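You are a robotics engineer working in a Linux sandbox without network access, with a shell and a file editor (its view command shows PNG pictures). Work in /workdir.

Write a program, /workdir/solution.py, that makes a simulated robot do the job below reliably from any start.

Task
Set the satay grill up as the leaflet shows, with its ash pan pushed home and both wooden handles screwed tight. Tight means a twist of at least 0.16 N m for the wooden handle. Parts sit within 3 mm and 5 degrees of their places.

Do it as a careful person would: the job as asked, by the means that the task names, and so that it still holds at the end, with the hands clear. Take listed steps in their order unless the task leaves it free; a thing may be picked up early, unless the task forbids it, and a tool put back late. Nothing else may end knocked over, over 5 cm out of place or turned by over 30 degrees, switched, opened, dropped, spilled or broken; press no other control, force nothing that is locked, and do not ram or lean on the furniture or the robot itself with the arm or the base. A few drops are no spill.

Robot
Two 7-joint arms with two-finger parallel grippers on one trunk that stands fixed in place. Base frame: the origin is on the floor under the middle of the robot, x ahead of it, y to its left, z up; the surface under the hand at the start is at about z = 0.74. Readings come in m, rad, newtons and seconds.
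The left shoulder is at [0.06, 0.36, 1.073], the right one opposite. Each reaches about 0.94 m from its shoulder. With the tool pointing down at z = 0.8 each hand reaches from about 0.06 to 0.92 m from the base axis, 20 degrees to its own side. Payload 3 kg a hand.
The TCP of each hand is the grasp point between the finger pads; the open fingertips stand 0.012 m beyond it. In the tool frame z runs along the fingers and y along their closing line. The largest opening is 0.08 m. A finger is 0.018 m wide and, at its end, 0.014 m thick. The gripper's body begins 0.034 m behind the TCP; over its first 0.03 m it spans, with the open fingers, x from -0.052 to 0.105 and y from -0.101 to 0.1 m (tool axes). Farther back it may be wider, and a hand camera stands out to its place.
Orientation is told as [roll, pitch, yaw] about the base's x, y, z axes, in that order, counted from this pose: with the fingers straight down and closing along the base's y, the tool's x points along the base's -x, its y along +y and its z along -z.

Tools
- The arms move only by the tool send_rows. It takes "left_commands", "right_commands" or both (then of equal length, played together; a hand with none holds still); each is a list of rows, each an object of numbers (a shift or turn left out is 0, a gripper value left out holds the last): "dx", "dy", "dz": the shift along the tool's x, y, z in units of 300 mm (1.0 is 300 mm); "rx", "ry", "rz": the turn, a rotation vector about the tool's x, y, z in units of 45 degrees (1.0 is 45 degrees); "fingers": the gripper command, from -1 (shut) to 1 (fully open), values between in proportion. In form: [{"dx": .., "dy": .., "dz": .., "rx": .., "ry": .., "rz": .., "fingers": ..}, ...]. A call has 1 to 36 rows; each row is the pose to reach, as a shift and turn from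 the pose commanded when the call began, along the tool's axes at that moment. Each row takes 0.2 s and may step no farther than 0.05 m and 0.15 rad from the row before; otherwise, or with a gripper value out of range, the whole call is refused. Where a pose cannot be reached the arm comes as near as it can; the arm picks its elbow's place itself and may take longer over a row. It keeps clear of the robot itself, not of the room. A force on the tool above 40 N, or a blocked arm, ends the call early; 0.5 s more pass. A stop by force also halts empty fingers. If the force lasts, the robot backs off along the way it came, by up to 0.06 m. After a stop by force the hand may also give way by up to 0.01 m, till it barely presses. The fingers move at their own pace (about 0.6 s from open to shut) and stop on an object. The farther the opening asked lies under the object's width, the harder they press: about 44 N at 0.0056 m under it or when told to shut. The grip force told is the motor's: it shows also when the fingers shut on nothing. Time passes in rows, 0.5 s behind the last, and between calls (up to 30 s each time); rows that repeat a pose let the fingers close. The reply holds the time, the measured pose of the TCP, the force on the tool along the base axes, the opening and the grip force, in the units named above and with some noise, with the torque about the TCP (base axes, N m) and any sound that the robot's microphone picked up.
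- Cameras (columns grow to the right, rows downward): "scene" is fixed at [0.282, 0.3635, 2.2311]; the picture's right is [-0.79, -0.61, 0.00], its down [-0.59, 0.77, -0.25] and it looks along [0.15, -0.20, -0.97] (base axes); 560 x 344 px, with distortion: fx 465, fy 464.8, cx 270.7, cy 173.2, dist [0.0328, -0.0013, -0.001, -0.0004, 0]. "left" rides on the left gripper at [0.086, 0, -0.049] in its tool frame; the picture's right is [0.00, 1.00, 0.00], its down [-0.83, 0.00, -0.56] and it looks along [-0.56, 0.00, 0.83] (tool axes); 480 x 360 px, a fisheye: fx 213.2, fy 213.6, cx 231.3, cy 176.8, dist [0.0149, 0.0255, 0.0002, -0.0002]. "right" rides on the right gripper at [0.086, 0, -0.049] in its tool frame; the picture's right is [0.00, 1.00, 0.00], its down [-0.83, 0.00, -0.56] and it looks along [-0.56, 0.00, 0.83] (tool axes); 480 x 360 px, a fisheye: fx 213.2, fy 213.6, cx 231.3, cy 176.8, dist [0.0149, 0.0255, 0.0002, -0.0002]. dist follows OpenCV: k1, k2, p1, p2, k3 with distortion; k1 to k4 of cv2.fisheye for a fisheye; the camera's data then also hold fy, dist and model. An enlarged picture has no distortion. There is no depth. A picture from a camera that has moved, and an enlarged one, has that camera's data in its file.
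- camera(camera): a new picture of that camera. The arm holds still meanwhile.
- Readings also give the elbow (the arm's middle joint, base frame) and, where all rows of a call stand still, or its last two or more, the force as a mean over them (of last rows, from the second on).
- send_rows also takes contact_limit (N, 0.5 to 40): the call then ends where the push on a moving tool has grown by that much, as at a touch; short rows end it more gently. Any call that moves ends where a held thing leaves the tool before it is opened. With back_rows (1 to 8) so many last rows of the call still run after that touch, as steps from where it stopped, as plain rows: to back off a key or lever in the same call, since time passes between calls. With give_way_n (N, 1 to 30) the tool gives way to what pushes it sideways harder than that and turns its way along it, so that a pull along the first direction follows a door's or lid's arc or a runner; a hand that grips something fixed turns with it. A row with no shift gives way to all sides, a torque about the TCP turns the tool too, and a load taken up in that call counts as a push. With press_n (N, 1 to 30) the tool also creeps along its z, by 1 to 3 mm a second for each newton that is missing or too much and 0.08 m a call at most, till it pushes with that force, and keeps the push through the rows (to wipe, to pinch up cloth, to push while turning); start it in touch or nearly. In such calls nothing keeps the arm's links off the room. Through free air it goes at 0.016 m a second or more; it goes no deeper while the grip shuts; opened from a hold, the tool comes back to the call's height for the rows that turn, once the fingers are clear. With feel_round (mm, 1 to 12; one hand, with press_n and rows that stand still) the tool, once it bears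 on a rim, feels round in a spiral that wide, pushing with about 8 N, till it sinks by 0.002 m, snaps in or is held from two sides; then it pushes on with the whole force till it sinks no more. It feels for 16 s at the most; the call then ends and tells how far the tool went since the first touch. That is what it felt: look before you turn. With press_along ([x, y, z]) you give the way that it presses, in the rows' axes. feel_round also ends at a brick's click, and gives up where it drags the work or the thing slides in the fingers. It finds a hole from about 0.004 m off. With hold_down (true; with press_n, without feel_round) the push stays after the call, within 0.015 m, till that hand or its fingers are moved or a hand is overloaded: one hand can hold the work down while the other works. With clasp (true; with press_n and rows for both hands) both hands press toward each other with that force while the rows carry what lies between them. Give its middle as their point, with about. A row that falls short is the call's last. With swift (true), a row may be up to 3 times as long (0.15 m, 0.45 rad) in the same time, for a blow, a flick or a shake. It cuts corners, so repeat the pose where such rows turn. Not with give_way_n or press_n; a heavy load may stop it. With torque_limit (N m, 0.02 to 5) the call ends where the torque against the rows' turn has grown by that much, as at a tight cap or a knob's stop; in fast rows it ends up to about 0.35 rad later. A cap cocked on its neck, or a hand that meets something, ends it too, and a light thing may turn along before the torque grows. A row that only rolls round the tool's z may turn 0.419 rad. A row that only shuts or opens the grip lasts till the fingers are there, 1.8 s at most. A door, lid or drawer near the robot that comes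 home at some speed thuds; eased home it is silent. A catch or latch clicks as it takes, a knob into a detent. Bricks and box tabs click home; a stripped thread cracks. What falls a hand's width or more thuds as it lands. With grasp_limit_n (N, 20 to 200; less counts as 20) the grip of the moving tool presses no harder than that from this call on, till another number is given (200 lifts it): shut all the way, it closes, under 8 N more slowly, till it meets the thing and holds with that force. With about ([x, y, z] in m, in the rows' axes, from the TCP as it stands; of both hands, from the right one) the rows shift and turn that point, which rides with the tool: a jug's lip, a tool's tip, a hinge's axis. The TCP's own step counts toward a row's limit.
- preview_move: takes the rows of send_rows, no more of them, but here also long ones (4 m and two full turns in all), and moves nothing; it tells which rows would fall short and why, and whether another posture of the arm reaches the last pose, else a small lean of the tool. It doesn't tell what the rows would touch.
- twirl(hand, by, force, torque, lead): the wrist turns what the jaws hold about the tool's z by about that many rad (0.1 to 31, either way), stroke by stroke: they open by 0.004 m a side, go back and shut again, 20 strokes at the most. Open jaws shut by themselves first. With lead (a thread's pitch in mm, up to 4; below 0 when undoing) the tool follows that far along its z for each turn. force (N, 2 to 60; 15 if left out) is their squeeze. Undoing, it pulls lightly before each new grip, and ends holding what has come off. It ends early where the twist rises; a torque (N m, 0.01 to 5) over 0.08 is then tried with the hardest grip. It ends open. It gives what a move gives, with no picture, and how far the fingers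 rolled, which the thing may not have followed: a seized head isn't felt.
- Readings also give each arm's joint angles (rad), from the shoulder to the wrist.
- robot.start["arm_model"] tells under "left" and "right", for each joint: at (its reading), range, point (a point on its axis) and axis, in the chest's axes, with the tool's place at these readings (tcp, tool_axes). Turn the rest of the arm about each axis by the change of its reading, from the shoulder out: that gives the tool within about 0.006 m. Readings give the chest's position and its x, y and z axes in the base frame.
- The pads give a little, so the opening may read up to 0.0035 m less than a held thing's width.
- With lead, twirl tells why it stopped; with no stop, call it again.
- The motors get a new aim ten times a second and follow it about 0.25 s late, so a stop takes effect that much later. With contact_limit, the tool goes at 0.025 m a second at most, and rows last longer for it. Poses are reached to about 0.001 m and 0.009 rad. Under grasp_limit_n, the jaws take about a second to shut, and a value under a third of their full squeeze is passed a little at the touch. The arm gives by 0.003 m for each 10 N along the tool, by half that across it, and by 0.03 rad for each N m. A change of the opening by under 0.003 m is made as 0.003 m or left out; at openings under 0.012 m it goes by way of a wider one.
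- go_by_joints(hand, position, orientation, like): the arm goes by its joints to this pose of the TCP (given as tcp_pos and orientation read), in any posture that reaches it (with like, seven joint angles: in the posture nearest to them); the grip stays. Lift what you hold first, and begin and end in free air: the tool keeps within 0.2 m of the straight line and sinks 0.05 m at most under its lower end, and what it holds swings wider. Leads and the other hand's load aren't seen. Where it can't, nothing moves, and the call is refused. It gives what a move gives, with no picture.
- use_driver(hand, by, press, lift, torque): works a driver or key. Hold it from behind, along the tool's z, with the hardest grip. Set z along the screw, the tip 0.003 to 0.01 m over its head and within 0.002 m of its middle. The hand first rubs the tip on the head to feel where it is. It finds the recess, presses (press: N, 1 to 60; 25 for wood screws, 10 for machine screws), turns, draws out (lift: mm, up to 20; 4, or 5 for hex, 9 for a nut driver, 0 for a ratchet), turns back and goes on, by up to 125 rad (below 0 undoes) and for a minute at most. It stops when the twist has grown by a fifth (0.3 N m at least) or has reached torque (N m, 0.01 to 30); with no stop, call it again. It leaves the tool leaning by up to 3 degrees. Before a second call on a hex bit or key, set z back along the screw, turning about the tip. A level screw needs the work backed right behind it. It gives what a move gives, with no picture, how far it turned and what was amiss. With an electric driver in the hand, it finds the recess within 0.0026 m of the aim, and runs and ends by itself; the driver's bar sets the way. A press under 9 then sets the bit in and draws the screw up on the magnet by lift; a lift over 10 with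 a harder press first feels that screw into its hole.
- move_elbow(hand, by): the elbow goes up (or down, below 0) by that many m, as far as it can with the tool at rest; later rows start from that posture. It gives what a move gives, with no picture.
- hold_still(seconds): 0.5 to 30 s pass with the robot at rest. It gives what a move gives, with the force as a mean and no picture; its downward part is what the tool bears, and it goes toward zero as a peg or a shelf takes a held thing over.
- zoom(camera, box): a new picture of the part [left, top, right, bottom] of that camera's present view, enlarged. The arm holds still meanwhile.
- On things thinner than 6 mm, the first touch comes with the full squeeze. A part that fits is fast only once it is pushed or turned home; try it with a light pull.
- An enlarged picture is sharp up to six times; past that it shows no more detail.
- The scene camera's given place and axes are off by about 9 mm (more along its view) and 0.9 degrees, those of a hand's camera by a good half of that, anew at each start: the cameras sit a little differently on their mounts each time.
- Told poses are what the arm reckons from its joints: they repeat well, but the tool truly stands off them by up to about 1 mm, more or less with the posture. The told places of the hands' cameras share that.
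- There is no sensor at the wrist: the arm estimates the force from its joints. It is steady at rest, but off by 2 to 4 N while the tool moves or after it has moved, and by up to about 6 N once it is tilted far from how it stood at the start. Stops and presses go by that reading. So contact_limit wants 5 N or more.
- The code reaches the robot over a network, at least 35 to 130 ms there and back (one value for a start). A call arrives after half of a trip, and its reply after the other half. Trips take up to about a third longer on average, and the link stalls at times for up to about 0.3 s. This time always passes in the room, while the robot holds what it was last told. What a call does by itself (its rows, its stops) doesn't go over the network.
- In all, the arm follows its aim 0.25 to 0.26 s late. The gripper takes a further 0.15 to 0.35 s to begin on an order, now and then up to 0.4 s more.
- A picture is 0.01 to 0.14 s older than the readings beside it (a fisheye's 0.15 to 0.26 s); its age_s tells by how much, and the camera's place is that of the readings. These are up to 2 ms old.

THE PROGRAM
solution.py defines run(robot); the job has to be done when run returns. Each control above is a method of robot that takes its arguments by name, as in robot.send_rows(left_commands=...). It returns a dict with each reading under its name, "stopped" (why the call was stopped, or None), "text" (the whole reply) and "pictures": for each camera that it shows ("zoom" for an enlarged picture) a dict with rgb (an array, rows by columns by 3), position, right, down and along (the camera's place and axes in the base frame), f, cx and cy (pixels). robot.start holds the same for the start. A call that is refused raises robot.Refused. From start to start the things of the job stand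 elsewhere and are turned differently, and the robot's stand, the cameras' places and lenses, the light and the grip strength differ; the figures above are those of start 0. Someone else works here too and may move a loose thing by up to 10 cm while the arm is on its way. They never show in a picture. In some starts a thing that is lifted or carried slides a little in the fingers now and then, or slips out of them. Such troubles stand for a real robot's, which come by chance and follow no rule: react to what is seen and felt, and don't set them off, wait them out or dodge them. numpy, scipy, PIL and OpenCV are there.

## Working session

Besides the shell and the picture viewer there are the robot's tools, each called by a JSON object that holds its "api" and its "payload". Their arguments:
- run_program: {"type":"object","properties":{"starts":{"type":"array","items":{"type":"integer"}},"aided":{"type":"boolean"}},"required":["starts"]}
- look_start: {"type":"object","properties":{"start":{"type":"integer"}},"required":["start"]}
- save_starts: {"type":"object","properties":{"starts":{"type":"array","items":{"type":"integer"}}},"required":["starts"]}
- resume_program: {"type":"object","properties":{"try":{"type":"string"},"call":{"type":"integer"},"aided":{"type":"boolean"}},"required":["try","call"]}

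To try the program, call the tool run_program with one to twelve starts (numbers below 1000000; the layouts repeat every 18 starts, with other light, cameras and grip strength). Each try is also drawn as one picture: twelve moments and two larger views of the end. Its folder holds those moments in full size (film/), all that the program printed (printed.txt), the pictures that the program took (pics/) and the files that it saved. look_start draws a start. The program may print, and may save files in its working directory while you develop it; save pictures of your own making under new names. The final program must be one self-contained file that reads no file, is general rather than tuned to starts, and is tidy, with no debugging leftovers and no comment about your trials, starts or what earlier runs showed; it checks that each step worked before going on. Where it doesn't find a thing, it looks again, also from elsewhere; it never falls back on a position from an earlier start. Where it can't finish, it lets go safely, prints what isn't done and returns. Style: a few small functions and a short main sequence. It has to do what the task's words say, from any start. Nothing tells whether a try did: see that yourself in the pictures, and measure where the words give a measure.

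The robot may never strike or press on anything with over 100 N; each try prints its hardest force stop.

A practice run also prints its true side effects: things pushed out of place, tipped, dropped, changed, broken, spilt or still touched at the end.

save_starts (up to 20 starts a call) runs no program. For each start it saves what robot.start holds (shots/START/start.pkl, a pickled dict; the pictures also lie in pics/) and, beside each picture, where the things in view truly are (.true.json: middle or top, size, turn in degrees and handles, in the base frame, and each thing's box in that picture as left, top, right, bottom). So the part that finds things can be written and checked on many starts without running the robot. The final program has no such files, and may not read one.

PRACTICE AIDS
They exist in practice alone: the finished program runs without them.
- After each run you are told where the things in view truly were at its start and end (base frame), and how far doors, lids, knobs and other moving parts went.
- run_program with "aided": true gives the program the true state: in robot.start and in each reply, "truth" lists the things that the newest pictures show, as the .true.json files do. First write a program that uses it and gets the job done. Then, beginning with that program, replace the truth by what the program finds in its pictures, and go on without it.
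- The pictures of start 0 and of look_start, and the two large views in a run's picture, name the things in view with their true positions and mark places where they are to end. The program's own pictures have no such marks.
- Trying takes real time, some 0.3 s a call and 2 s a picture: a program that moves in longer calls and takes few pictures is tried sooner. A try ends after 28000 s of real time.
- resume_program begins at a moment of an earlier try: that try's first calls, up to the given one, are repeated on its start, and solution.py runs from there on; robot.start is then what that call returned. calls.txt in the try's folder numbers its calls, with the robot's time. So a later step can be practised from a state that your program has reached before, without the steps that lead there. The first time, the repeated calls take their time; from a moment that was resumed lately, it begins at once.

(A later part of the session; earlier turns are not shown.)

```bash
cd /workdir && cat src/e_arms.py src/g_steps.py src/h_main.py
```

```text
# ---------------------------------------------------------------- arms

SHOULDER = np.array([0.06, 0.36, 1.073])
UPPER_ARM, FOREARM, WRIST_OFFSET, WRIST_TO_TCP = 0.3266, 0.3928, 0.088, 0.207
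HAND_BALLS = np.array([(0, -60, -70), (0, 60, -70), (60, 0, -70), (0, 0, -140), (0, 0, -200), (0, 0, -260)]) * MM
BALL_RADIUS = 0.058
BULKY = [4, 5, 6, 11, 12]   # the balls round the wrist


def angle_about(axis, a, b):
    return np.arctan2(dot(np.cross(a, b), axis), dot(a, b))


class Posture:
    """About how an arm stands at each of many tool poses, with its elbow on top: its joints,
    balls that cover it, and its slack (under 0: out of reach; 1: at ease)."""

    def __init__(self, side, tools):
        shoulder, along, up = SHOULDER * (1, side, 1), tools[..., :3, 2], np.array([0, 0, 1])
        wrist = flange = tools[..., :3, 3] - WRIST_TO_TCP * along - shoulder
        for _ in range(5):
            span, ahead = norm(wrist, axis=-1, keepdims=True), unit(wrist * (1, 1, 0))
            rise = np.arcsin(wrist[..., 2:] / span)
            at_shoulder, at_wrist = (np.arccos(np.clip((a * a + span * span - b * b) / (2 * a * span), -1, 1))
                                     for a, b in ((UPPER_ARM, FOREARM), (FOREARM, UPPER_ARM)))
            pitch, across = rise - at_wrist - 0.212, np.cross(up, ahead)
            forearm = np.cos(pitch) * ahead + np.sin(pitch) * up
            hinge = np.cross(forearm, along) + 0.8 * (across - dot(across, along) * along)
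            out = np.cross(along, unit(hinge))
            wrist = flange - WRIST_OFFSET * out
        roll, bend = angle_about(forearm, across, hinge), angle_about(unit(hinge), forearm, along)
        twist = (side * angle_about(-along, out, -tools[..., :3, 0]) + 1.25 * PI) % (2 * PI) - PI
        self.joints = np.concatenate([
            -side * np.arctan2(ahead[..., 1:2], ahead[..., :1]), 1.315 - rise - at_shoulder, 0 * span,
            0.467 + at_shoulder + at_wrist, -side * roll, bend, twist - PI / 4], -1)
        self.slack = np.concatenate([
            (0.706 - span) / 0.03, (2.2 - abs(roll)) / 0.6, (bend + 0.45) / 0.3, (2.75 - abs(twist)) / 0.5,
            (norm(hinge, axis=-1, keepdims=True) - 0.3) / 0.3, (dot(wrist, ahead) - 0.17) / 0.05], -1).min(-1).clip(max=1)
        elbow = UPPER_ARM * (np.cos(rise + at_shoulder) * ahead + np.sin(rise + at_shoulder) * up)
        links = np.stack([shoulder + elbow + t * (wrist - elbow) for t in np.linspace(0, 1, 7)], -2)
        self.span = span[..., 0]
        self.balls = np.concatenate([links, apply(tools, HAND_BALLS)], -2)
        self.wrist = links[..., -1:, :] + 0.07 * np.stack([-forearm, 0 * wrist, unit(hinge), -unit(hinge)], -2)

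    def ease(self, relief, moved=np.eye(4)):
        """The slack, or less where the wrist or the end of the forearm comes down near something."""
        points = apply(moved, self.wrist)[..., None, :] + BALL_RADIUS * unit(box((-2, 0, 2), (-2, 0, 2), (-1, -3)))
        room = (points[..., 2] - TABLE - values_at(relief.floors[-1], points, MM) * MM).min((-1, -2))
        return np.minimum(self.slack, room / 0.03)


def apart(balls, others):
    """How far one arm stays from the other."""
    squares = dot(balls, balls) + dot(others, others).swapaxes(-1, -2) - 2 * balls @ others.swapaxes(-1, -2)
    return np.sqrt(abs(squares.min((-1, -2)))) - 2 * BALL_RADIUS


def straight(a, b, step=0.035, swing=0.11):
    distance, angle = gap(a, b)
    return between(a, b, int(max(distance / step, angle / swing)) + 1)


def sweep(a, b, long_way=False):
    """Poses on the straight way from a to b that turn about the vertical and lean evenly."""
    ends = []
    for pose in (a, b):
        w, x, y, z = Rotation.from_matrix((pose @ DOWN)[:3, :3]).as_quat(scalar_first=True)
        yaw = 2 * np.arctan2(z, w)
        ends.append(np.r_[pose[:3, 3], yaw, twist_of(turn(z=-yaw) @ pose @ DOWN)[3:5]])
    change = ends[1] - ends[0]
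    change[3] = (change[3] + PI) % (2 * PI) - PI
    change[3] -= long_way * np.sign(change[3]) * 2 * PI
    count = int(max(norm(change[:3]) / 0.035, norm(change[3:]) / 0.11)) + 1
    steps = (ends[0] + change * i / count for i in range(1, count + 1))
    return [flat(*step[:4]) @ turn(*step[4:]) @ DOWN for step in steps]


def row(move):
    twist = twist_of(move) / ([0.3] * 3 + [PI / 4] * 3)
    return dict(zip(("dx", "dy", "dz", "rx", "ry", "rz"), map(float, twist)))


class Link:
    """The robot's controls, with its newest readings."""

    def __init__(self, robot):
        self.robot, self.readings = robot, dict(robot.start)

    def call(self, control, **arguments):
        try:
            reply = getattr(self.robot, control)(**arguments)
        except self.robot.Refused as refusal:
            raise Trouble(f"the robot refused {control}: {refusal}") from None
        self.readings.update(reply)
        return reply

    def drive(self, paths, **options):
        """Leads each arm through its poses. Tells why the move ended early, if it did."""
        paths = {arm: [*path, path[-1]] for arm, path in paths.items()}
        for first in range(0, max(map(len, paths.values())), 36):
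            parts = {arm: path[first:first + 36] for arm, path in paths.items()}
            commands = {f"{arm.name}_commands": [row(inv(arm.pose) @ pose) for pose in part] for arm, part in parts.items()}
            if stopped := self.call("send_rows", **commands, **options)["stopped"]:
                return stopped
            if np.greater([gap(arm.pose, part[-1]) for arm, part in parts.items()], (0.012, 0.06)).any():
                return "it fell short"
        return None


class Arm:
    """One arm with its gripper and its camera."""

    def __init__(self, link, name, side):
        self.link, self.name, self.side = link, name, side
        self.parked = flat(0.48, 0.03 + side * 0.6, 1.04, -side * 1.15) @ DOWN @ turn(y=-0.35)
        self.parked_balls = self.posture(self.parked).balls
        self.picture = link.readings["pictures"][name]
        self.mount, self.mount_error = inv(self.pose) @ camera_pose(self.picture), np.eye(4)
        self.table_tint = None
        self.load = None        # the thing between the fingers
        self.held = None        # ... its pose in the tool's frame
        self.taken_at = None    # ... and where it was picked up
        self.mishaps = []       # the poses at which a step went wrong

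    def reading(self, key):
        return self.link.readings[f"{self.name}_{key}"]

    @property
    def pose(self):
        pose = shift(*self.reading("tcp_pos"))
        pose[:3, :3] = Rotation.from_euler("xyz", self.reading("orientation")).as_matrix()
        return pose @ DOWN

    @property
    def hand(self):
        return hand_shape(2 * round(self.reading("opening") / (2 * MM)))

    @property
    def cloud(self):
        """Points on the hand and on its load, in the tool's frame."""
        load = [apply(self.held, self.load.kind.shape.cloud)] if self.load else []
        return np.vstack([self.hand.cloud, *load])

    @property
    def balls(self):
        return self.posture(self.pose).balls

    def posture(self, tools):
        return Posture(self.side, np.asarray(tools))

    def look(self):
        return View(self.link.call("camera", camera=self.name)["pictures"][self.name], self)

    def zoom(self, points):
        """An enlarged picture of the points."""
        pixels = project(self.picture, apply(inv(self.pose @ self.mount), points))
        middle, half = (pixels.min(0) + pixels.max(0)) / 2, np.clip(np.ptp(pixels, axis=0).max() / 2, 40, 170)
        middle = middle.clip(half, np.array(self.picture["rgb"].shape[1::-1]) - half)
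        frame = [round(edge) for edge in (*middle - half, *middle + half)]
        return View(self.link.call("zoom", camera=self.name, box=frame)["pictures"]["zoom"], self)

    def follow(self, path, **options):
        if stopped := self.link.drive({self: path}, **options):
            raise Trouble(f"the {self.name} hand did not get where it was sent ({stopped})")

    def settle(self, target):
        """Goes straight to a near pose and takes out what is left of the error."""
        for _ in range(3):
            self.follow(straight(self.pose, target, 0.015), contact_limit=15)
            distance, angle = gap(self.pose, target)
            if distance < 0.6 * MM and angle < 0.35 * DEG:
                return

    def feel(self, target, within):
        """Goes slowly toward a pose till it is there or touches; tells whether it came within that many mm.
        The force reading is rough, so it tries twice. Without a touch, a stretched arm may lag a little more."""
        for _ in range(2):
            touched = self.link.drive({self: straight(self.pose, target, 0.004)}, contact_limit=10)
            if gap(self.pose, target)[0] < (within if touched else within + 2) * MM:
                return True
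        return False

    def lift_elbow(self):
        if self.balls[0, 2] - self.reading("elbow")[2] > 0.025:
            self.link.call("move_elbow", hand=self.name, by=0.2)

    def untwist(self):
        """Brings the joints back, if the shoulder has turned over. The hand has to be in free air."""
        joints = self.posture(self.pose).joints
        if abs(joints - self.reading("joint angles")).max() > 1.5:
            self.link.call("go_by_joints", hand=self.name, position=self.reading("tcp_pos"),
                           orientation=self.reading("orientation"), like=joints.tolist())

    def grip(self, opening):
        self.link.call("send_rows", **{f"{self.name}_commands": [{"fingers": opening / 0.04 - 1}]})

    def close_on(self, grasp):
        """Shuts the fingers, again if a jolt has halted them; tells whether they squeeze something of the grasp's width."""
        for _ in range(3):
            self.grip(0)
            if self.reading("grip_force") > 8:
                return max(0.6, grasp.width - 6) < self.reading("opening") / MM < grasp.width + 3
        return False


# ---------------------------------------------------------------- looking and travelling

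LOOKOUTS = [(0.52, 0.12, 1.05, 0), (0.62, -0.08, 1.03, 55), (0.73, 0.06, 1.03, -180), (0.73, 0.42, 1.05, -90),
            (0.5, 0.52, 1.08, 0)]
SEARCH_ORDER = [GRATE, PAN, LOG, POT, LID, HANDLE, BAR, SHIELD]
COVERS = {GRATE: LOG, LOG: BAR, POT: LID}
WORK_SPACE = box((-215, 215), (-115, 60), (20, 150)) * MM


def travel(world, arm, target):
    """Takes the hand and its load to a pose, if need be by way of its parking place."""
    relief, other = world.relief(arm.load), world.other_arm(arm).balls
    lowest = 0.06 if arm.load else 0.15
    for stops in ([target], [arm.parked, target]):
        ways = [find_way(arm, a, b, relief, arm.cloud, other, lowest) for a, b in zip([arm.pose, *stops], stops)]
        if all(ways):
            arm.follow(sum(ways, []))
            return arm.lift_elbow()
    arm.mishaps.append(target)
    raise Trouble(f"the {arm.name} hand has no clear way")


def park(world, *arms):
    for arm in arms:
        if gap(arm.pose, arm.parked)[0] > 0.01:
            travel(world, arm, arm.parked)
        arm.untwist()
        if arm.reading("opening") < 0.075:
            arm.grip(0.08)


def look_round(world):
    """Pictures of the whole table, each time from somewhat other places."""
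    views, aside = [], shift(*next(world.variations))
    park(world, *world.arms)
    for arm in world.arms:
        for x, y, z, yaw in LOOKOUTS:
            travel(world, arm, aside @ flat(x, arm.side * y, z, arm.side * yaw * DEG) @ DOWN)
            views.append(arm.look())
        park(world, arm)
        views.append(arm.look())
    return views


def find_grill(world, views):
    """Finds the grill. The first time, it also serves to calibrate the cameras; later it may have come down on something."""
    guesses = [guess for guess, _ in Overview(views, world.heaps).guesses(GRILL, 3)]
    guesses += [reversed_end_for_end(GRILL, guesses[0])] + [on_table(grill.pose) for grill in world.all(GRILL)]
    if world.things:
        level = max((fit_resting(GRILL, guess, views, []) for guess in guesses), key=share_of)
        tilted = max((fit_freely(GRILL, guess, views, [], 6) for guess in guesses), key=share_of)
        pose, share = tilted if tilted[1] > level[1] + 0.1 else level
    else:
        fits = [calibrate(views, guess) for guess in guesses]
        fits.append(calibrate(views, max(fits, key=share_of)[0]))
        pose, share, errors = max(fits, key=share_of)
        for arm in world.arms:
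            arm.mount_error = errors[arm]
    if share < SEEN:
        raise Trouble("the grill was not found")
    world.things = world.things or [Thing(GRILL, pose)]
    world.put_grill(pose)


def missing(things):
    return [kind for kind in SEARCH_ORDER for _ in kind.seats[sum(thing.kind is kind for thing in things):]]


def take_stock(world, views):
    """Finds everything anew. What does not rest on the table is sought round where it last was."""
    find_grill(world, views)
    overview = Overview(views, world.heaps)
    overview.strike(*world.whole_grill(), *world.buried())
    for kind in missing(overview.known):
        overview.find_on_table(kind)
    overview.find_on_table(BLOCK, 0.12)
    if SHIELD in missing(overview.known):
        overview.find_shield_in_block()
    for kind in missing(overview.known):
        overview.find_anywhere(kind, world.hints(kind))
    if lost := missing(overview.known):
        raise Trouble(f"a {lost[0].name} was not found")
    world.things = overview.known
    check_fitted(world, views)
    world.heaps, world.top = overview.heaps(), overview.top


def fast(world, thing):
    """Whether a fitted thing is screwed tight, shut in by the grill or covered by another."""
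    covered = any(other.seat is not None for other in world.all(COVERS.get(thing.kind)))
    return covered or (thing.kind in (HANDLE, PAN) and thing is not world.untight)


def check_fitted(world, views):
    """Looks whether the fitted things that can come out are still in place. Those low in the grill may be hidden."""
    for thing in [thing for thing in world.whole_grill()[1:] if not fast(world, thing)]:
        (_, kept), (pose, share) = (fit_freely(thing.kind, thing.pose, views, world.blocks(thing), slack) for slack in (0.6, 2))
        gone = max(kept, share) < GLIMPSED and thing.kind not in (GRATE, LOG)
        if gone or (share > max(0.62, kept + 0.12) and not near(thing.kind, pose, thing.pose, 4, 5)):
            thing.seat = None
            raise Trouble(f"the {thing.kind.name} has left its place")


def refit(world, thing, views, slack=2):
    """Corrects the pose of a loose thing that should still be about where it was."""
    pose, share = fit_resting(thing.kind, thing.pose, views, world.others(thing), slack)
    if share < GLIMPSED:
        raise Trouble(f"the {thing.kind.name} is no longer where it was")
    if thing is world.grill:
        world.put_grill(pose)
    else:
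        thing.pose = pose


def fit_grill(world, view, slack=4):
< truncated lines 322-342 >
...or swung."""
    def fit_from(swing, spread=(6, 0.6, 4, 0.5, 5, 0.3)):
        guess = arm.pose @ turn(y=swing * DEG) @ arm.held
        return fit_pose(thing.kind.shape, guess, views, arm.pose, spread, world.blocks(thing))

    thing = arm.load
    as_before, slid = fit_from(0, (1.2, 0.5, 1, 0.3, 1, 0.3)), fit_from(0)
    pose, share = slid if slid[1] > as_before[1] + 0.05 else as_before
    if share < PLAIN:
        swung = max(fit_from(-15), fit_from(15), key=share_of)
        pose, share = swung if swung[1] > max(PLAIN, share + 0.1) else (pose, share)
    _, _, sunk, _, swing, _ = twist_of(inv(arm.pose) @ pose @ inv(arm.held))
    if share > GLIMPSED:
        thing.pose, arm.held = pose, inv(arm.pose) @ pose
    if share <= GLIMPSED or sunk > 0.012 or abs(swing) > 12 * DEG:
        raise Trouble(f"the {thing.kind.name} does not lie well in the fingers")


def check_seated(world, thing, views):
    """Looks whether a fitted thing is in its place. If it shows elsewhere, it is loose again."""
    pose, share = fit_freely(thing.kind, thing.pose, views, world.blocks(thing), 1.5)
    if share > SEEN and near(thing.kind, pose, thing.pose, 2.7, 4.5):
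        return
    other, more = fit_freely(thing.kind, thing.pose, views, world.blocks(thing), 6)
    pose, share = (other, more) if more > share + 0.05 else (pose, share)
    if share < GLIMPSED:
        thing.seat = None
        raise Trouble(f"the {thing.kind.name} is not in its place")
    if not near(thing.kind, pose, thing.pose, 2.7, 4.5):
        thing.pose, thing.seat = pose, None


# ---------------------------------------------------------------- picking up and putting down

def way_out(world, thing):
    """The shift that frees a thing: upward or, for an ash pan in its slot, outward."""
    slot = world.grill.pose @ PAN.seats[0]
    if thing.kind is PAN and abs(thing.pose - slot)[2, 3] < 0.012 and near(PAN, thing.pose, slot, 95, 20):
        return slot @ place(*PAN.entry) @ inv(thing.pose)
    return shift(z=0.03)


def pick(world, move):
    thing, arm, grasp = move.thing, move.arm, move.grasp
    thing.pose = move.start
    park(world, world.other_arm(arm))
    arm.grip(grasp.opening * MM)
    travel(world, arm, before(thing.pose @ grasp.taking, 0.06))
    refit(world, thing, [arm.look()])
    arm.settle(before(thing.pose @ grasp.taking, 0.03))
    refit(world, thing, [arm.look()])
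    if not arm.feel(thing.pose @ grasp.taking, 2):
        raise Trouble(f"the hand met something on its way to the {thing.kind.name}")
    if not arm.close_on(grasp):
        raise Trouble(f"the fingers missed the {thing.kind.name}")
    arm.load, arm.held, arm.taken_at = thing, inv(grasp.pose), thing.pose
    arm.follow(straight(arm.pose, way_out(world, thing) @ arm.pose, 0.007))
    refit_load(world, arm, [arm.look()])


def release(arm, opening):
    if arm.load:
        arm.load.pose, arm.load = arm.pose @ arm.held, None
    arm.grip(opening * MM)


def withdraw(arm):
    arm.follow(straight(arm.pose, HOVER @ arm.pose, 0.012))


def put_aside(world, move):
    arm, thing = move.arm, move.thing
    travel(world, arm, shift(z=0.03) @ move.end @ inv(arm.held))
    refit_load(world, arm, [arm.look()])
    arm.settle(shift(z=0.015) @ move.end @ inv(arm.held))
    if not arm.feel(shift(z=-1 * MM) @ move.end @ inv(arm.held), 5):
        raise Trouble(f"the {thing.kind.name} could not be put down")
    release(arm, move.grasp.opening)
    thing.pose = move.end
    withdraw(arm)


def slide(world, stroke):
    """Draws the flat shield along the table under the open fingertips."""
    thing, arm, tools = stroke.thing, stroke.arm, stroke.tools
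    park(world, world.other_arm(arm))
    arm.grip(0.08)
    travel(world, arm, HOVER @ tools[0])
    refit(world, thing, [arm.look()])
    if not arm.feel(shift(z=-2 * MM) @ tools[0], 5):
        raise Trouble(f"the hand met something on its way to the {thing.kind.name}")
    arm.follow(tools, press_n=9)
    thing.pose = stroke.end
    withdraw(arm)
    refit(world, thing, [arm.look()], 10)


def line_up(world, arm, within):
    """Brings the load to a pose in the grill's frame, by sight."""
    for _ in range(4):
        refit_load(world, arm, look_at_grill(world, arm))
        close = near(arm.load.kind, arm.load.pose, world.grill.pose @ within, 2.5, 1.5)
        arm.settle(world.grill.pose @ within @ inv(arm.held))
        if close:
            return
    raise Trouble(f"the {arm.load.kind.name} could not be lined up")


def push_home(world, arm, within):
    """Pushes the load lightly into its place and looks whether it is there."""
    kind, outward = arm.load.kind, unit(np.array(arm.load.kind.entry))
    felt_home = arm.feel(world.grill.pose @ place(*-2.5 * outward) @ within @ inv(arm.held), 3.5)
    refit_load(world, arm, look_at_grill(world, arm))
    short = (apply(inv(world.grill.pose), arm.load.middle) - apply(within, kind.shape.middle))[0] @ outward
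    return short < (2 + felt_home * (kind is LOG)) * MM and near(kind, arm.load.pose, world.grill.pose @ within, 4, 4)


def feel_onto_stud(world, arm, within):
    seat = world.grill.pose @ within
    if not arm.feel(shift(z=4 * MM) @ seat @ inv(arm.held), 3):
        arm.link.call("send_rows", **{f"{arm.name}_commands": [{}] * 4}, press_n=10, feel_round=4)
    return (arm.pose @ arm.held)[2, 3] - seat[2, 3] < 7 * MM


def insert(world, arm, within):
    """Takes the load into its place. Where that fails, it backs out and aims a little differently."""
    kind = arm.load.kind
    aside = 1.5 if kind in (HANDLE, POT, LID) else 0.5
    for along, across in ((0, 0), (0, 0.7), (aside, 0), (-aside, 0), (0, -1), (0, 0)):
        aim = place(*np.array([along, 0, 0]) + across * np.cross(unit(np.array(kind.entry)), (1, 0, 0))) @ within
        line_up(world, arm, place(*kind.entry) @ aim)
        outside = arm.pose
        with suppress(Trouble):
            if (feel_onto_stud if kind is HANDLE else push_home)(world, arm, aim):
                return
        arm.follow(straight(arm.pose, outside, 0.004))
    raise Trouble(f"the {kind.name} did not go into its place")


def screw_tight(world, arm):
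    """Turns the handle between the fingers till the twist has risen to well over what is asked."""
    for _ in range(3):
        if stopped := arm.link.call("twirl", hand=arm.name, by=25, lead=1.25, torque=0.3)["stopped"]:
            break
    if "rose to the torque" not in str(stopped):
        raise Trouble(f"the handle did not get tight ({stopped})")
    world.untight = None


def screw_again(world, handle):
    """Comes back to a handle whose screwing was cut short."""
    costs = world.seat_holds(HANDLE, handle.seat, world.relief(handle))[:, 0, :, 0]
    side, spin = np.unravel_index(costs.argmin(), costs.shape)
    arm, hold = world.arms[side], handle.seat @ HANDLE.spins[spin] @ HANDLE.grasps[0].pose
    park(world, *world.arms)
    arm.grip(0.05)
    travel(world, arm, HOVER @ world.grill.pose @ hold)
    look_at_grill(world, arm)
    arm.settle(shift(z=0.035) @ world.grill.pose @ hold)
    if not arm.feel(world.grill.pose @ hold, 2):
        raise Trouble("the hand met something on its way to the handle")
    screw_tight(world, arm)
    withdraw(arm)
    check_seated(world, handle, look_at_grill(world, arm))


def look_along(world, arm, bar):
    """Looks down on one end of a fitted bar. Gives how far the bar lies off along its length."""
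    cameras = bar.pose @ BAR.spins[:, None] @ [place(-180, 0, 150) @ DOWN @ turn(y=tilt * DEG) for tilt in (-20, 0, 20)]
    tools = cameras.reshape(-1, 4, 4) @ shift(*-arm.mount[:3, 3])
    best = np.argmin(world.strain(arm, tools, world.relief()) + [gap(arm.pose, tool)[1] / 4 for tool in tools])
    travel(world, arm, tools[best])
    view = arm.look()
    world.put_grill(fit_grill(world, view, 1.5)[0])
    tries = BAR.spins[best // 3] @ [place(x / 5, y / 2, 0) for x in range(-30, 31) for y in range(-3, 4)]
    contrast = contrast_along(view, BAR_END, bar.pose @ tries)
    return tries[contrast.argmax(), 0, 3] * (contrast.max() > 0.6)


def centre_bar(world, move, holding):
    """A bar has play along its length. The hand takes hold of it again and slides it to the middle."""
    arm, bar = move.arm, move.thing
    for _ in range(4):
        if abs(off := look_along(world, arm, bar)) < 1.3 * MM:
            return
        travel(world, arm, HOVER @ holding)
        if arm.feel(holding, 2) and arm.close_on(move.grasp):
            arm.settle(shift(*-off * bar.pose[:3, 0]) @ arm.pose)
        release(arm, move.grasp.opening)
        withdraw(arm)
    bar.seat = None


def fit_in(world, move):
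    arm, thing = move.arm, move.thing
    within = inv(world.grill.pose) @ move.end
    travel(world, arm, world.entry(move) @ inv(arm.held))
    insert(world, arm, within)
    release(arm, move.grasp.opening)
    holding = flat(*thing.pose[:3, 3], yaw_of(thing.pose)) @ move.grasp.pose if thing.kind is HANDLE else arm.pose
    thing.pose, thing.seat = world.grill.pose @ within, move.seat
    if thing.kind is HANDLE:
        world.untight = thing
        arm.settle(holding)
        screw_tight(world, arm)
    withdraw(arm)
    check_seated(world, thing, look_at_grill(world, arm))
    if thing.kind is BAR and thing.seat is not None:
        centre_bar(world, move, holding)


def move_both(world, changes, **options):
    return world.link.drive({arm: [change @ arm.pose for change in changes] for arm in world.arms}, **options)


def break_off(world, carry):
    """Lowers the grill after a carry was cut short. If both hands still have it, they first go back to a free place."""
    def held():
        return max((arm.pose @ inv(grip.pose) for arm, grip in zip(world.arms, carry.grips)), key=lambda pose: pose[2, 3])

    if all(arm.reading("opening") > 1 * MM for arm in world.arms):
        for arm in world.arms:
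            arm.mishaps.append(arm.pose)
        back = carry.path[np.argmin([np.dot(gap(held(), pose), (4, 1)) for pose in carry.path])::-1]
        free = standing_room(world, np.array([on_table(pose) for pose in back]), world.relief(*world.whole_grill()))
        way = [*straight(held(), back[0], 0.012, 0.05), *back[:np.append(free, True).argmax() + 1]]
        move_both(world, [pose @ inv(held()) for pose in way])
    move_both(world, straight(shift(), shift(z=TABLE - held()[2, 3]), 0.004), contact_limit=25)
    world.put_grill(on_table(held()))


def carry_grill(world, carry):
    """Both hands take the grill and set it down elsewhere."""
    grill, hands = world.grill, list(zip(world.arms, carry.grips))
    park(world, *world.arms)
    for arm, grip in hands:
        arm.grip(grip.opening * MM)
        travel(world, arm, HOVER @ grill.pose @ grip.pose)
    refit(world, grill, [arm.look() for arm in world.arms])
    for arm, grip in hands:
        arm.settle(grill.pose @ shift(z=0.035) @ grip.pose)
        if not arm.feel(grill.pose @ grip.pose, 2):
            raise Trouble("the hand met something on its way to the grill")
    if not all([arm.close_on(grip) for arm, grip in hands]):
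        raise Trouble("the fingers missed the grill")
    end = on_table(carry.path[-1])
    poses = [*straight(grill.pose, carry.path[0], 0.004), *carry.path, *straight(carry.path[-1], end, 0.004)]
    if stopped := move_both(world, [pose @ inv(grill.pose) for pose in poses]):
        break_off(world, carry)
        raise Trouble(f"the grill could not be carried ({stopped})")
    world.put_grill(end)
    for arm, grip in hands:
        arm.grip(grip.opening * MM)
    move_both(world, straight(shift(), HOVER, 0.012))
    refit(world, grill, [arm.look() for arm in world.arms])


def let_go(world):
    """Sets down what a hand still holds, if it can where it came from, and takes the hands up."""
    for arm in world.arms:
        if gap(arm.pose, arm.parked)[0] > 0.01:
            arm.mishaps.append(arm.pose)
        if arm.load and arm.reading("opening") > 1 * MM:
            with suppress(Trouble):
                travel(world, arm, shift(z=0.03) @ arm.taken_at @ inv(arm.held))
                refit_load(world, arm, [arm.look()])
                arm.settle(shift(z=0.022) @ arm.taken_at @ inv(arm.held))
            arm.feel(shift(z=TABLE - 2 * MM - apply(arm.pose, arm.cloud)[:, 2].min()) @ arm.pose, 5)
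        elif arm.load:
            world.fallen.append(Thing(arm.load.kind, arm.pose @ arm.held))
        release(arm, np.clip(arm.reading("opening") / MM + 8, 14, 80))
    for arm in world.arms:
        with suppress(Trouble):
            arm.follow(straight(arm.pose, raised(arm.pose, TABLE + 0.19), 0.012))


def perform(world, move):
    if isinstance(move, Stroke):
        return slide(world, move)
    pick(world, move)
    (put_aside if move.seat is None else fit_in)(world, move)


def bring_grill_near(world, kinds):
    """Carries the grill to where the hands can fit these things, after clearing away what it would hem in."""
    standing, level = world.grill.pose, on_table(world.grill.pose)
    propped = not near(GRILL, standing, level, 6, 1)
    world.put_grill(level)
    clearing, carries = plan_grill(world, kinds, may_stay=not propped)
    if propped:
        world.put_grill(standing)
    for move in clearing:
        perform(world, move)
    for carry in carries:
        carry_grill(world, carry)


def install(world, kind):
    """Brings all things of a kind to their seats."""
    for _ in range(10):
        if not world.free_seats(kind):
            return
        if not (move := world.plan_move(kind)):
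            break
        perform(world, move)
    raise Trouble(f"no way was found to fit the {kind.name}")


def inspect(world):
    """With the hands clear, looks from both sides whether all that shows is still in its place."""
    park(world, *world.arms)
    views = [arm.zoom(apply(world.grill.pose, WORK_SPACE)) for arm in world.arms]
    for view in views:
        pose, share = fit_grill(world, view)
        if share < SEEN:
            raise Trouble("the grill is no longer where it was")
        view.correction = world.grill.pose @ inv(pose)
    check_fitted(world, views)


def set_up(world):
    take_stock(world, look_round(world))
    if world.untight in world.whole_grill():
        screw_again(world, world.untight)
    for kinds in (LEAFLET_ORDER[:4], LEAFLET_ORDER[4:]):
        if any(map(world.free_seats, kinds)) and not world.strays():
            bring_grill_near(world, kinds)
        for kind in kinds:
            install(world, kind)
    inspect(world)


def run(robot):
    world, troubles = World(Link(robot)), []
    while len(troubles) < 16 and max(map(troubles.count, troubles), default=0) < 6:
        try:
            return set_up(world)
        except Trouble as trouble:
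            print(trouble)
            troubles.append(str(trouble))
            let_go(world)
    undone = [kind.name for kind in LEAFLET_ORDER if world.free_seats(kind) or (kind is HANDLE and world.untight)]
    print("not done:", ", ".join(undone) or "the last check")
```

```bash
cd /workdir && cat src/f_planning.py
```

```text
# ---------------------------------------------------------------- planning

HOVER = shift(z=0.06)
RELAY_COST = 5


def raised(pose, height):
    return shift(z=max(0, height - pose[2, 3])) @ pose


def before(tools, distance):
    """The poses from which open fingers come down to the tool's poses without sweeping sideways."""
    across, along, poses = tools[..., :3, 1], tools[..., :3, 2], tools.copy()
    poses[..., :3, 3] += distance * unit((0, 0, 1) - across[..., 2:] * (across + across[..., 2:] * along))
    return poses


def misgivings(arm, tools):
    """What speaks against poses near those at which a step went wrong."""
    return 2 * sum(abs(tools - pose).max((-1, -2)) < 0.08 for pose in arm.mishaps)


def find_way(arm, start, target, relief, cloud, other, lowest=0.06):
    """The lowest way for the hand and its load that keeps clear of all and of the other arm."""
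    if relief.crowding(cloud, target) == np.inf:
        return None
    for height, long_way in product(TABLE + np.arange(lowest, 0.32, 0.025), (False, True)):
        a, b = raised(start, height), raised(target, height)
        across = [a, *sweep(a, b, long_way)]
        if relief.crowding(cloud, [a, b]).max() > 0.3:
            continue
        path = [*straight(start, a), *across, b, *straight(b, target)]
        posture = arm.posture(path)
        smooth, ease = abs(np.diff(posture.joints, axis=0)).max() < 0.6, posture.ease(relief)
        if (smooth and ease.min() >= min(0, ease[0]) and apart(posture.balls, other).min() > 0.025
                and relief.crowding(cloud, across).max() <= 0.3):
            return path
    return None


@dataclass
class Move:
    """One hand takes a thing from one pose to another, which may be its seat."""
    thing: Thing
    arm: Arm
    grasp: Grasp
    start: np.ndarray
    end: np.ndarray
    seat: np.ndarray = None


@dataclass
class Stroke:
    """One hand draws a thing along the table to the end pose, with the tool at these poses."""
    thing: Thing
    arm: Arm
    tools: np.ndarray
    end: np.ndarray
    seat = None


class World:
    """What is known of the table, and what the arms can do there."""

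    def __init__(self, link):
        self.link, self.arms = link, [Arm(link, "left", 1), Arm(link, "right", -1)]
        self.things, self.heaps, self.top = [], np.zeros(CELLS.shape[:2]), None
        self.fallen = []        # the things that slipped, each at the pose where it left the fingers
        self.untight = None     # the handle that is on its stud but not yet known to be tight
        self.variations = cycle([(0, 0.03, 0), (-0.03, 0.07, 0), (-0.02, -0.01, 0.02)])

    def all(self, kind):
        return [thing for thing in self.things if thing.kind is kind]

    @property
    def grill(self):
        return self.all(GRILL)[0]

    def loose(self, kind):
        return [thing for thing in self.all(kind) if thing.seat is None]

    def free_seats(self, kind):
        taken = [thing.seat for thing in self.all(kind)]
        return [seat for seat in kind.seats if not any(seat is other for other in taken)]

    def hints(self, kind):
        """The poses round which to seek a thing of that kind."""
        return ([thing.pose for thing in self.loose(kind) + self.fallen if thing.kind is kind]
                + [self.grill.pose @ seat for seat in self.free_seats(kind)])

    def whole_grill(self):
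        return [thing for thing in self.things if thing.kind is GRILL or thing.seat is not None]

    def overlaps(self):
        """Each loose thing, with the heights over the table of those of its points that lie within the grill's outline."""
        floors = Relief(self.whole_grill(), 0 * self.heaps).floors[0]
        clouds = {thing: apply(thing.pose, thing.kind.shape.cloud) for kind in LEAFLET_ORDER for thing in self.loose(kind)}
        return [(thing, cloud[values_at(floors, cloud, MM) > 30, 2] - TABLE) for thing, cloud in clouds.items()]

    def strays(self):
        """The loose things that lie in the grill, on it or against it."""
        return [thing for thing, heights in self.overlaps() if (heights > 0.05).any()]

    def buried(self):
        """The loose things that were last seen on the table where the grill now stands."""
        return [thing for thing, heights in self.overlaps() if 2 * (heights < 0.033).sum() > len(thing.kind.shape.cloud)]

    def put_grill(self, pose):
        change = pose @ inv(self.grill.pose)
        for thing in self.whole_grill():
            thing.pose = change @ thing.pose

    def others(self, *things):
        return [thing for thing in self.things if thing not in things]

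    def blocks(self, thing):
        """What may hide a thing from a camera."""
        loads = {arm.load: arm.pose @ arm.held for arm in self.arms if arm.load}
        bodies = [(other.kind.shape, loads.get(other, other.pose)) for other in self.others(thing)]
        return bodies + [(arm.hand, arm.pose) for arm in self.arms]

    def relief(self, *without):
        return Relief(self.others(*without), self.heaps)

    def other_arm(self, arm):
        return self.arms[arm is self.arms[0]]

    def strain(self, arm, tools, relief):
        """How much speaks against each pose for the arm; without end where it is out of reach."""
        posture = arm.posture(tools)
        ease = posture.ease(relief)
        fine = (ease > 0.1) & (apart(posture.balls, self.other_arm(arm).parked_balls) > 0.03)
        return np.where(fine, 3 * (1 - ease) ** 2 + posture.span ** 2 + misgivings(arm, tools), np.inf)

    def holds(self, kind, poses, relief, approach=HOVER, taking=False):
        """What speaks against holding a thing, by arm, pose, spin and grasp."""
        if len(poses) > 60:
            return in_batches(lambda some: self.holds(kind, some, relief, approach, taking), poses, axis=1)
        total = np.full((2, len(poses), len(kind.spins), len(kind.grasps)), np.inf)
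        for grasp, costs in zip(kind.grasps, np.moveaxis(total, -1, 0)):
            hand, tools = hand_shape(grasp.opening), np.array(poses)[:, None] @ kind.spins @ (grasp.taking if taking else grasp.pose)
            stages = np.array([tools, before(tools, 0.06) if taking else approach @ tools])
            corners = apply(stages, np.vstack(hand.solids))
            worth = (corners[..., 2] > TABLE + (values_at(self.heaps, corners) + 3) * MM).all((0, -1)) & (tools[..., 2, 2] < 0.1)
            for arm, cost in zip(self.arms, costs):
                cost[worth] = self.strain(arm, stages[:, worth], relief).max(0)
            worth = np.isfinite(costs).any(0)
            costs[:, worth] += grasp.cost + relief.crowding(hand.cloud, tools[worth])
        return total

    def seat_holds(self, kind, seat, relief):
        entry = self.grill.pose @ place(*kind.entry) @ inv(self.grill.pose)
        costs = self.holds(kind, [self.grill.pose @ seat], relief, entry)
        return np.where([grasp.fitting for grasp in kind.grasps], costs, np.inf)

    def supports(self, cloud, poses):
        return values_at(cv2.erode(self.top, disc(5)), apply(poses, cloud[::10])).all(1)

    def spots(self, kind, relief):
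        """Free places where a thing can be put down for a while."""
        turned = [turn(z=yaw * DEG) @ rest for rest in kind.rests for yaw in range(0, kind.period_on(rest), 30)]
        poses = np.array([shift(x, y, TABLE) @ pose for x in np.arange(0.4, 0.85, 0.05)
                          for y in np.arange(-0.5, 0.6, 0.05) for pose in turned]).reshape(-1, 4, 4)
        poses = poses[self.supports(kind.shape.cloud, poses)]
        return list(poses[relief.crowding(kind.shape.cloud, poses, 4 * MM) == 0])

    def workable(self, thing, relief, starts, ends, poses, seats):
        """The best pair of holds between which there is a way, as a move with its cost."""
        kind, best = thing.kind, np.argsort((starts.min(2, keepdims=True) + ends).min((0, 2, 3)))[:40]
        total = starts[:, :, :, None, :] + ends[:, best, None, :, :]
        order = np.argsort(total, axis=None)[:40]
        for a, p, first, last, g in zip(*np.unravel_index(order[np.isfinite(total.flat[order])], total.shape)):
            arm, grasp = self.arms[a], kind.grasps[g]
            move = Move(thing, arm, grasp, thing.pose @ kind.spins[first], poses[best[p]] @ kind.spins[last], seats[best[p]])
            cloud = np.vstack([hand_shape(round(grasp.width)).cloud, apply(inv(grasp.pose), kind.shape.cloud)])
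            if find_way(arm, HOVER @ move.start @ grasp.pose, self.entry(move) @ grasp.pose, relief, cloud,
                        self.other_arm(arm).parked_balls):
                return total[a, p, first, last, g], move
        return np.inf, None

    def entry(self, move):
        """The pose from which the thing goes straight to the move's end."""
        if move.seat is None:
            return shift(z=0.03) @ move.end
        return self.grill.pose @ place(*move.thing.kind.entry) @ inv(self.grill.pose) @ move.end

    def next_move(self, thing):
        """The move that takes a thing to a seat, or else to a spot on its way there."""
        kind, relief, seats = thing.kind, self.relief(thing), self.free_seats(thing.kind)
        starts = self.holds(kind, [thing.pose], relief, taking=True)
        ends = np.concatenate([self.seat_holds(kind, seat, relief) for seat in seats], 1)
        direct = self.workable(thing, relief, starts, ends, [self.grill.pose @ seat for seat in seats], seats)
        if direct[0] < 2 * RELAY_COST or not np.isfinite(starts).any():
            return direct
        spots = self.spots(kind, relief) + [self.grill.pose @ RING] * (kind is HANDLE and bool(self.free_seats(POT)))
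        if not spots:
            return direct
        stops, onward = self.holds(kind, spots, relief), ends.min((1, 2), keepdims=True)
        for _ in range(2):
            rest = (stops + onward).min((0, 2, 3), keepdims=True) + RELAY_COST
            onward = np.minimum(onward, (stops + rest).min((1, 2), keepdims=True))
        detour = norm(np.array(spots)[:, :2, 3] - self.grill.pose[:2, 3], axis=1)[:, None, None]
        relayed = self.workable(thing, relief, starts, stops + rest + detour, spots, [None] * len(spots))
        return min(direct, relayed, key=lambda found: found[0])

    def move_away(self, things, coming):
        """A move that takes the first thing that can be moved out of the way of what is coming."""
        points = np.vstack([apply(other.pose, other.kind.shape.cloud[::10]) for other in coming])
        for thing in things:
            kind, now, later = thing.kind, self.relief(thing), Relief(self.others(thing) + coming, self.heaps)
            if spots := [spot for spot in self.spots(kind, now) if gap(spot, thing.pose)[0] > 0.04]:
                room = cdist(np.array(spots)[:, :3, 3], points).min(1) - kind.shape.radius
                ends = self.holds(kind, spots, later) + 30 * (0.1 - room).clip(0)[:, None, None]
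                starts = self.holds(kind, [thing.pose], now, taking=True)
                if move := self.workable(thing, now, starts, ends, spots, [None] * len(spots))[1]:
                    return move
        return None

    def plan_move(self, kind):
        """The best move toward a seat for a thing of that kind, or else one that makes room for it."""
        strays = self.strays()
        if strays and strays[0].kind is not kind and (move := self.move_away(strays, [self.grill])):
            return move
        things = [thing for thing in strays if thing.kind is kind] or self.loose(kind)
        if move := min(map(self.next_move, things), key=lambda found: found[0])[1]:
            return move
        stuck = things[0]
        if as_handled(stuck) is not stuck and (stroke := plan_slide(self, stuck)):
            return stroke
        coming = [stuck] + [Thing(kind, self.grill.pose @ place(*kind.entry) @ seat) for seat in self.free_seats(kind)]
        room = apply(np.array([thing.pose for thing in coming]), kind.shape.cloud).reshape(-1, 3)
        gaps = {other: cdist(apply(other.pose, other.kind.shape.cloud[::5]), room).min()
                for later in LEAFLET_ORDER for other in self.loose(later) if other is not stuck}
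        return self.move_away(sorted((other for other in gaps if gaps[other] < 0.1), key=gaps.get), coming)


# ---------------------------------------------------------------- planning to slide the shield

PRESSES = FLAT_SHIELD.spins[:, None] @ [grasp.pose for grasp in FLAT_SHIELD.grasps]


def as_handled(thing):
    """A shield that lies on the table is too wide to grip; the open fingertips press on it instead."""
    if thing.kind is SHIELD and thing.middle[2] < TABLE + 0.02:
        return Thing(FLAT_SHIELD, flat(*thing.middle[:2], TABLE, yaw_of(thing.pose)))
    return thing


def press_costs(world, poses, relief):
    """What speaks against pressing on the flat shield, where the table bears it: by arm, pose, spin and grasp."""
    tools = poses[:, None, None] @ PRESSES
    borne = values_at(world.top, apply(tools, FINGERTIPS.sketch[::10])).all(-1)
    return np.where(borne, world.holds(FLAT_SHIELD, poses, relief), np.inf)


def plan_stroke(world, shield, end, relief):
    """The stroke that draws the flat shield straight to a place, if there is one. It may rub along what it touches at first."""
    start = max(as_handled(shield).pose @ FLAT_SHIELD.spins, key=lambda pose: pose[:2, 0] @ end[:2, 0])
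    path = np.array([start, *straight(start, end, 0.015, 0.06)])
    overlaps = (values_at(relief.floors[0], apply(path, FLAT_SHIELD.shape.cloud), MM) > 3).sum(1)
    if gap(start, end)[1] > 0.65 or (overlaps > 2 * np.minimum.accumulate(overlaps)).any():
        return None
    costs = press_costs(world, path, relief).max(1)
    arm, spin, grasp = np.unravel_index(costs.argmin(), costs.shape)
    return Stroke(shield, world.arms[arm], path @ PRESSES[spin, grasp], end @ SHIELD.rests[0]) if costs.min() < np.inf else None


def plan_slide(world, shield):
    """The next stroke on the flat shield's way to jut out over the table's front edge, where a finger gets under it."""
    relief, edge = world.relief(shield), CELLS[world.top.argmax(0), range(CELLS.shape[1])][world.top.any(0)]
    poses = np.array([flat(x + inward, y, TABLE, yaw * DEG) for inward in np.arange(0.028, 0.45, 0.04)
                      for x, y in edge[25:-25:13] for yaw in range(0, 180, 15)])
    poses = poses[relief.crowding(FLAT_SHIELD.shape.cloud[::5], poses, 4 * MM) <= 1]
    poses = np.array([as_handled(shield).pose, *poses[press_costs(world, poses, relief).min((0, 2, 3)) < np.inf]])
    seat = world.seat_holds(SHIELD, SHIELD.seats[0], relief).min((1, 2), keepdims=True)
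    finish = np.r_[np.inf, (world.holds(SHIELD, poses[1:] @ SHIELD.rests[0], relief, taking=True) + seat).min((0, 2, 3))]
    marks = np.c_[poses[:, :2, 3], 0.2 * poses[:, :1, 0] * poses[:, :2, 0]]
    steps = cdist(marks, marks)
    steps *= steps < np.c_[[0.12] + [0.07] * (len(poses) - 1)]
    for _ in range(40):
        costs, previous = dijkstra(steps, indices=0, return_predecessors=True)
        stop = np.argmin(10 * costs + finish)
        while stop:
            if stroke := plan_stroke(world, shield, poses[stop], relief):
                return stroke
            steps[0, stop], stop = 0, previous[stop]
    return None


# ---------------------------------------------------------------- planning to carry the grill

# Grips come in sets for opposite walls and, last, for the two handles; either hand may take either set of a pair.
GRIPS = [[Grasp(side * x, side * y, 100 + abs(tilt) / 10, 3, yaw, tilt, cost=abs(tilt) / 30) for yaw in yaws for tilt in (0, -30, 30)]
         for x, y, yaws in [(138.5, 0, (90, -90))] + [(x, y, (0, 180)) for x in (70, 90) for y in (-50.5, 50.5)] for side in (1, -1)]
GRIPS += [[Grasp(side * 197, 0, 116, 32, yaw, cost=2, play=14) for yaw in range(30, 360, 60)] for side in (1, -1)]
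GRIP_POSES = np.array([[grip.pose for grip in grips] for grips in GRIPS])
CARRY_COST, UNWORKABLE = 6, 40


@dataclass
class Carry:
    """Both hands take the grill with these grips and carry it through these poses."""
    grips: list
    path: np.ndarray


def two_hand_costs(world, poses, relief):
    """What speaks against holding the grill: by pose, and by pair of sets, left grip and right grip."""
    hand, own = hand_shape(14).cloud, Relief(world.whole_grill(), 0 * world.heaps)
    fixed = np.array([[grip.cost + own.crowding(hand_shape(grip.opening).cloud, world.grill.pose @ grip.pose)[0]
                       for grip in grips] for grips in GRIPS])
    if world.free_seats(HANDLE):
        fixed[-2:] = np.inf
    opposite = np.arange(len(GRIPS)) ^ 1
    postures, costs = [], []
    for arm, walls in zip(world.arms, (slice(None), opposite)):
        tools = poses[:, None, None] @ GRIP_POSES[walls]
        postures.append(arm.posture(tools))
        ease = postures[-1].ease(relief)
        cost = np.where(ease > 0.15, 3 * (1 - ease) ** 2 + fixed[walls] + misgivings(arm, tools), np.inf)
        cost[np.isfinite(cost)] += relief.crowding(hand[::2], tools[np.isfinite(cost)])
        costs.append(cost)
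    (left, right), total = postures, costs[0][..., None] + costs[1][..., None, :]
    pose, wall, a, b = fine = np.nonzero(np.isfinite(total))
    ones, others = left.balls[pose, wall, a], right.balls[pose, wall, b]
    room = np.minimum(apart(ones, others), apart(ones[:, BULKY], others[:, BULKY]) - 0.03)
    total[fine] += np.where(room > 0.03, 60 * (0.06 - room).clip(0), np.inf)
    return total.reshape(len(poses), -1)


def plan_carry(world, start, end, relief):
    """The easiest carry between two poses, if there is one."""
    steps = np.array([start, *straight(start, end, 0.012, 0.05)])
    cloud = np.vstack([apply(inv(world.grill.pose) @ thing.pose, thing.kind.shape.cloud) for thing in world.whole_grill()])
    for lift in (0.015, 0.035, 0.06):
        path = shift(z=lift) @ steps
        if relief.crowding(cloud, path).max() <= 1:
            costs = two_hand_costs(world, np.array([start, *path[::3], end]), relief).max(0)
            wall, a, b = np.unravel_index(costs.argmin(), (len(GRIPS), 6, 6))
            return Carry([GRIPS[wall][a], GRIPS[wall ^ 1][b]], path) if costs.min() < np.inf else None
    return None


def standing_room(world, poses, relief):
    """Whether the table is free for the grill at each pose."""
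    cloud = GRILL.shape.cloud
    free = world.supports(cloud[cloud[:, 2] < 0.03], poses)
    free[free] = relief.crowding(cloud, poses[free], 4 * MM) <= 1
    return free


def free_grill_poses(world, yaws, step, relief):
    poses = np.array([flat(x, y, TABLE, yaw * DEG) for x in np.arange(0.5, 0.8, step)
                      for y in np.arange(-0.1, 0.26, step) for yaw in yaws])
    return poses[standing_room(world, poses, relief)]


def seat_costs(world, poses, kind, seat, relief):
    """For each pose of the grill: what speaks against fitting a thing there, with a plain grasp."""
    tools = np.array([seat @ spin @ grasp.pose for spin in kind.spins for grasp in kind.grasps if not grasp.cost])
    slack = np.max([arm.posture(poses[:, None] @ tools).slack for arm in world.arms], (0, 2))
    crowding = relief.crowding(kind.shape.cloud[::3], poses @ place(*kind.entry) @ seat)
    return (np.where(slack > 0.2, 3 * (1 - slack) ** 2, np.inf) + crowding).clip(max=UNWORKABLE)


def pick_costs(world, poses, thing, relief, grill):
    """For each pose of the grill: what speaks against picking a loose thing up."""
    kind, into = thing.kind, world.grill.pose @ inv(poses)
    costs, best = world.holds(kind, [thing.pose], relief, taking=True)[:, 0], np.full(len(poses), 1.0 * UNWORKABLE)
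    for hold in zip(*np.unravel_index(np.argsort(costs, axis=None)[:np.isfinite(costs).sum()], costs.shape)):
        arm, spin, grasp = world.arms[hold[0]], kind.spins[hold[1]], kind.grasps[hold[2]]
        tool, hand = thing.pose @ spin @ grasp.taking, hand_shape(grasp.opening).cloud
        low = hand[apply(tool, hand)[:, 2] < TABLE + 0.16][::2]
        worse = (best > costs[hold]) & (arm.posture(tool).ease(grill, into) > 0.15)
        best[worse] = np.minimum(best[worse], costs[hold] + grill.crowding(low, into[worse] @ tool))
    return best + UNWORKABLE * (grill.crowding(kind.shape.cloud[::3], into @ thing.pose, 4 * MM) > 1)


def awkwardness(world, poses):
    """For each pose of the grill: what speaks against the free seats, and against each loose thing."""
    seats, picks = np.zeros(len(poses)), {}
    for rank, kind in enumerate(LEAFLET_ORDER):
        fitted = [Thing(other, world.grill.pose @ seat)
                  for other in LEAFLET_ORDER[:rank + (len(kind.seats) > 1)] for seat in world.free_seats(other)]
        grill = Relief(world.whole_grill() + fitted, 0 * world.heaps)
        later = Relief([thing for other in LEAFLET_ORDER[rank + 1:] for thing in world.loose(other)], world.heaps)
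        seats += sum(seat_costs(world, poses, kind, seat, later) for seat in world.free_seats(kind))
        picks.update({thing: pick_costs(world, poses, as_handled(thing), later, grill) for thing in world.loose(kind)})
    return seats, picks


def grill_plans(world, may_stay):
    """Places for the grill, the most promising first: the carries that lead there, and the things that it would hem in."""
    here, relief = world.grill.pose, world.relief(*world.whole_grill())
    ends = np.array([here, *free_grill_poses(world, (-100, -90, -80), 0.015, relief)])
    poses = np.array([*ends, *free_grill_poses(world, (-15, 0, 15, 90, 165, 180, 195), 0.03, relief)])
    seats, picks = awkwardness(world, ends)
    finish = seats + 5 * UNWORKABLE * (ends[:, 1, 0] > -0.8)
    finish += sum(cost * (1 + (cost[0] >= UNWORKABLE) / 2) for cost in picks.values())
    if not may_stay:
        finish[0] = np.inf
    holds = in_batches(lambda some: two_hand_costs(world, some, relief), poses, 150)
    legs = np.array([(hold + holds).min(1) for hold in holds]) / 2 + CARRY_COST
    legs += 10 * norm(poses[:, None, :2, 3] - poses[:, :2, 3], axis=2)
    legs[poses[:, :2, 0] @ poses[:, :2, 0].T < -0.3] = np.inf
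    for _ in range(50):
        costs, previous = dijkstra(np.where(np.isfinite(legs), legs, 0), indices=0, return_predecessors=True)
        stop = last = np.argmin(costs[:len(ends)] + finish)
        if costs[last] + finish[last] == np.inf:
            return
        carries = []
        while stop and (carry := plan_carry(world, poses[previous[stop]], poses[stop], relief)):
            carries.insert(0, carry)
            stop = previous[stop]
        if stop:
            legs[previous[stop], stop] = np.inf
            continue
        yield carries, [thing for thing, cost in picks.items() if cost[last] >= UNWORKABLE > cost[0]]
        finish[abs(ends - ends[last]).max((1, 2)) < 0.02] = np.inf
    if may_stay:
        yield [], []


def pretend(move):
    move.thing.pose, move.thing.seat = move.end, move.seat
    return move


def rehearse(world, kinds, carries, hemmed_in):
    """Plays a plan through in thought. Gives how many of the kinds it leaves undone, and the moves that clear its way."""
    saved = [(thing.pose, thing.seat) for thing in world.things]
    way = [Thing(GRILL, pose) for carry in carries for pose in carry.path[::-3]]
    clearing = [pretend(move) for thing in hemmed_in if (move := world.move_away([thing], way))]
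    if carries:
        world.put_grill(on_table(carries[-1].path[-1]))
    for _ in range(20):
        undone = [kind for kind in kinds if world.free_seats(kind)]
        if not (undone and (move := world.plan_move(undone[0]))):
            break
        pretend(move)
    for thing, state in zip(world.things, saved):
        thing.pose, thing.seat = state
    return len(undone), clearing


def plan_grill(world, kinds, may_stay):
    """The moves and carries after which things of these kinds can all be fitted, or else the most of them."""
    plans = []
    for carries, hemmed_in in islice(grill_plans(world, may_stay), 10):
        plans.append((*rehearse(world, kinds, carries, hemmed_in), carries))
        if not plans[-1][0]:
            break
    if not plans:
        raise Trouble("no way was found to carry the grill")
    return min(plans, key=lambda plan: plan[0])[1:]
```

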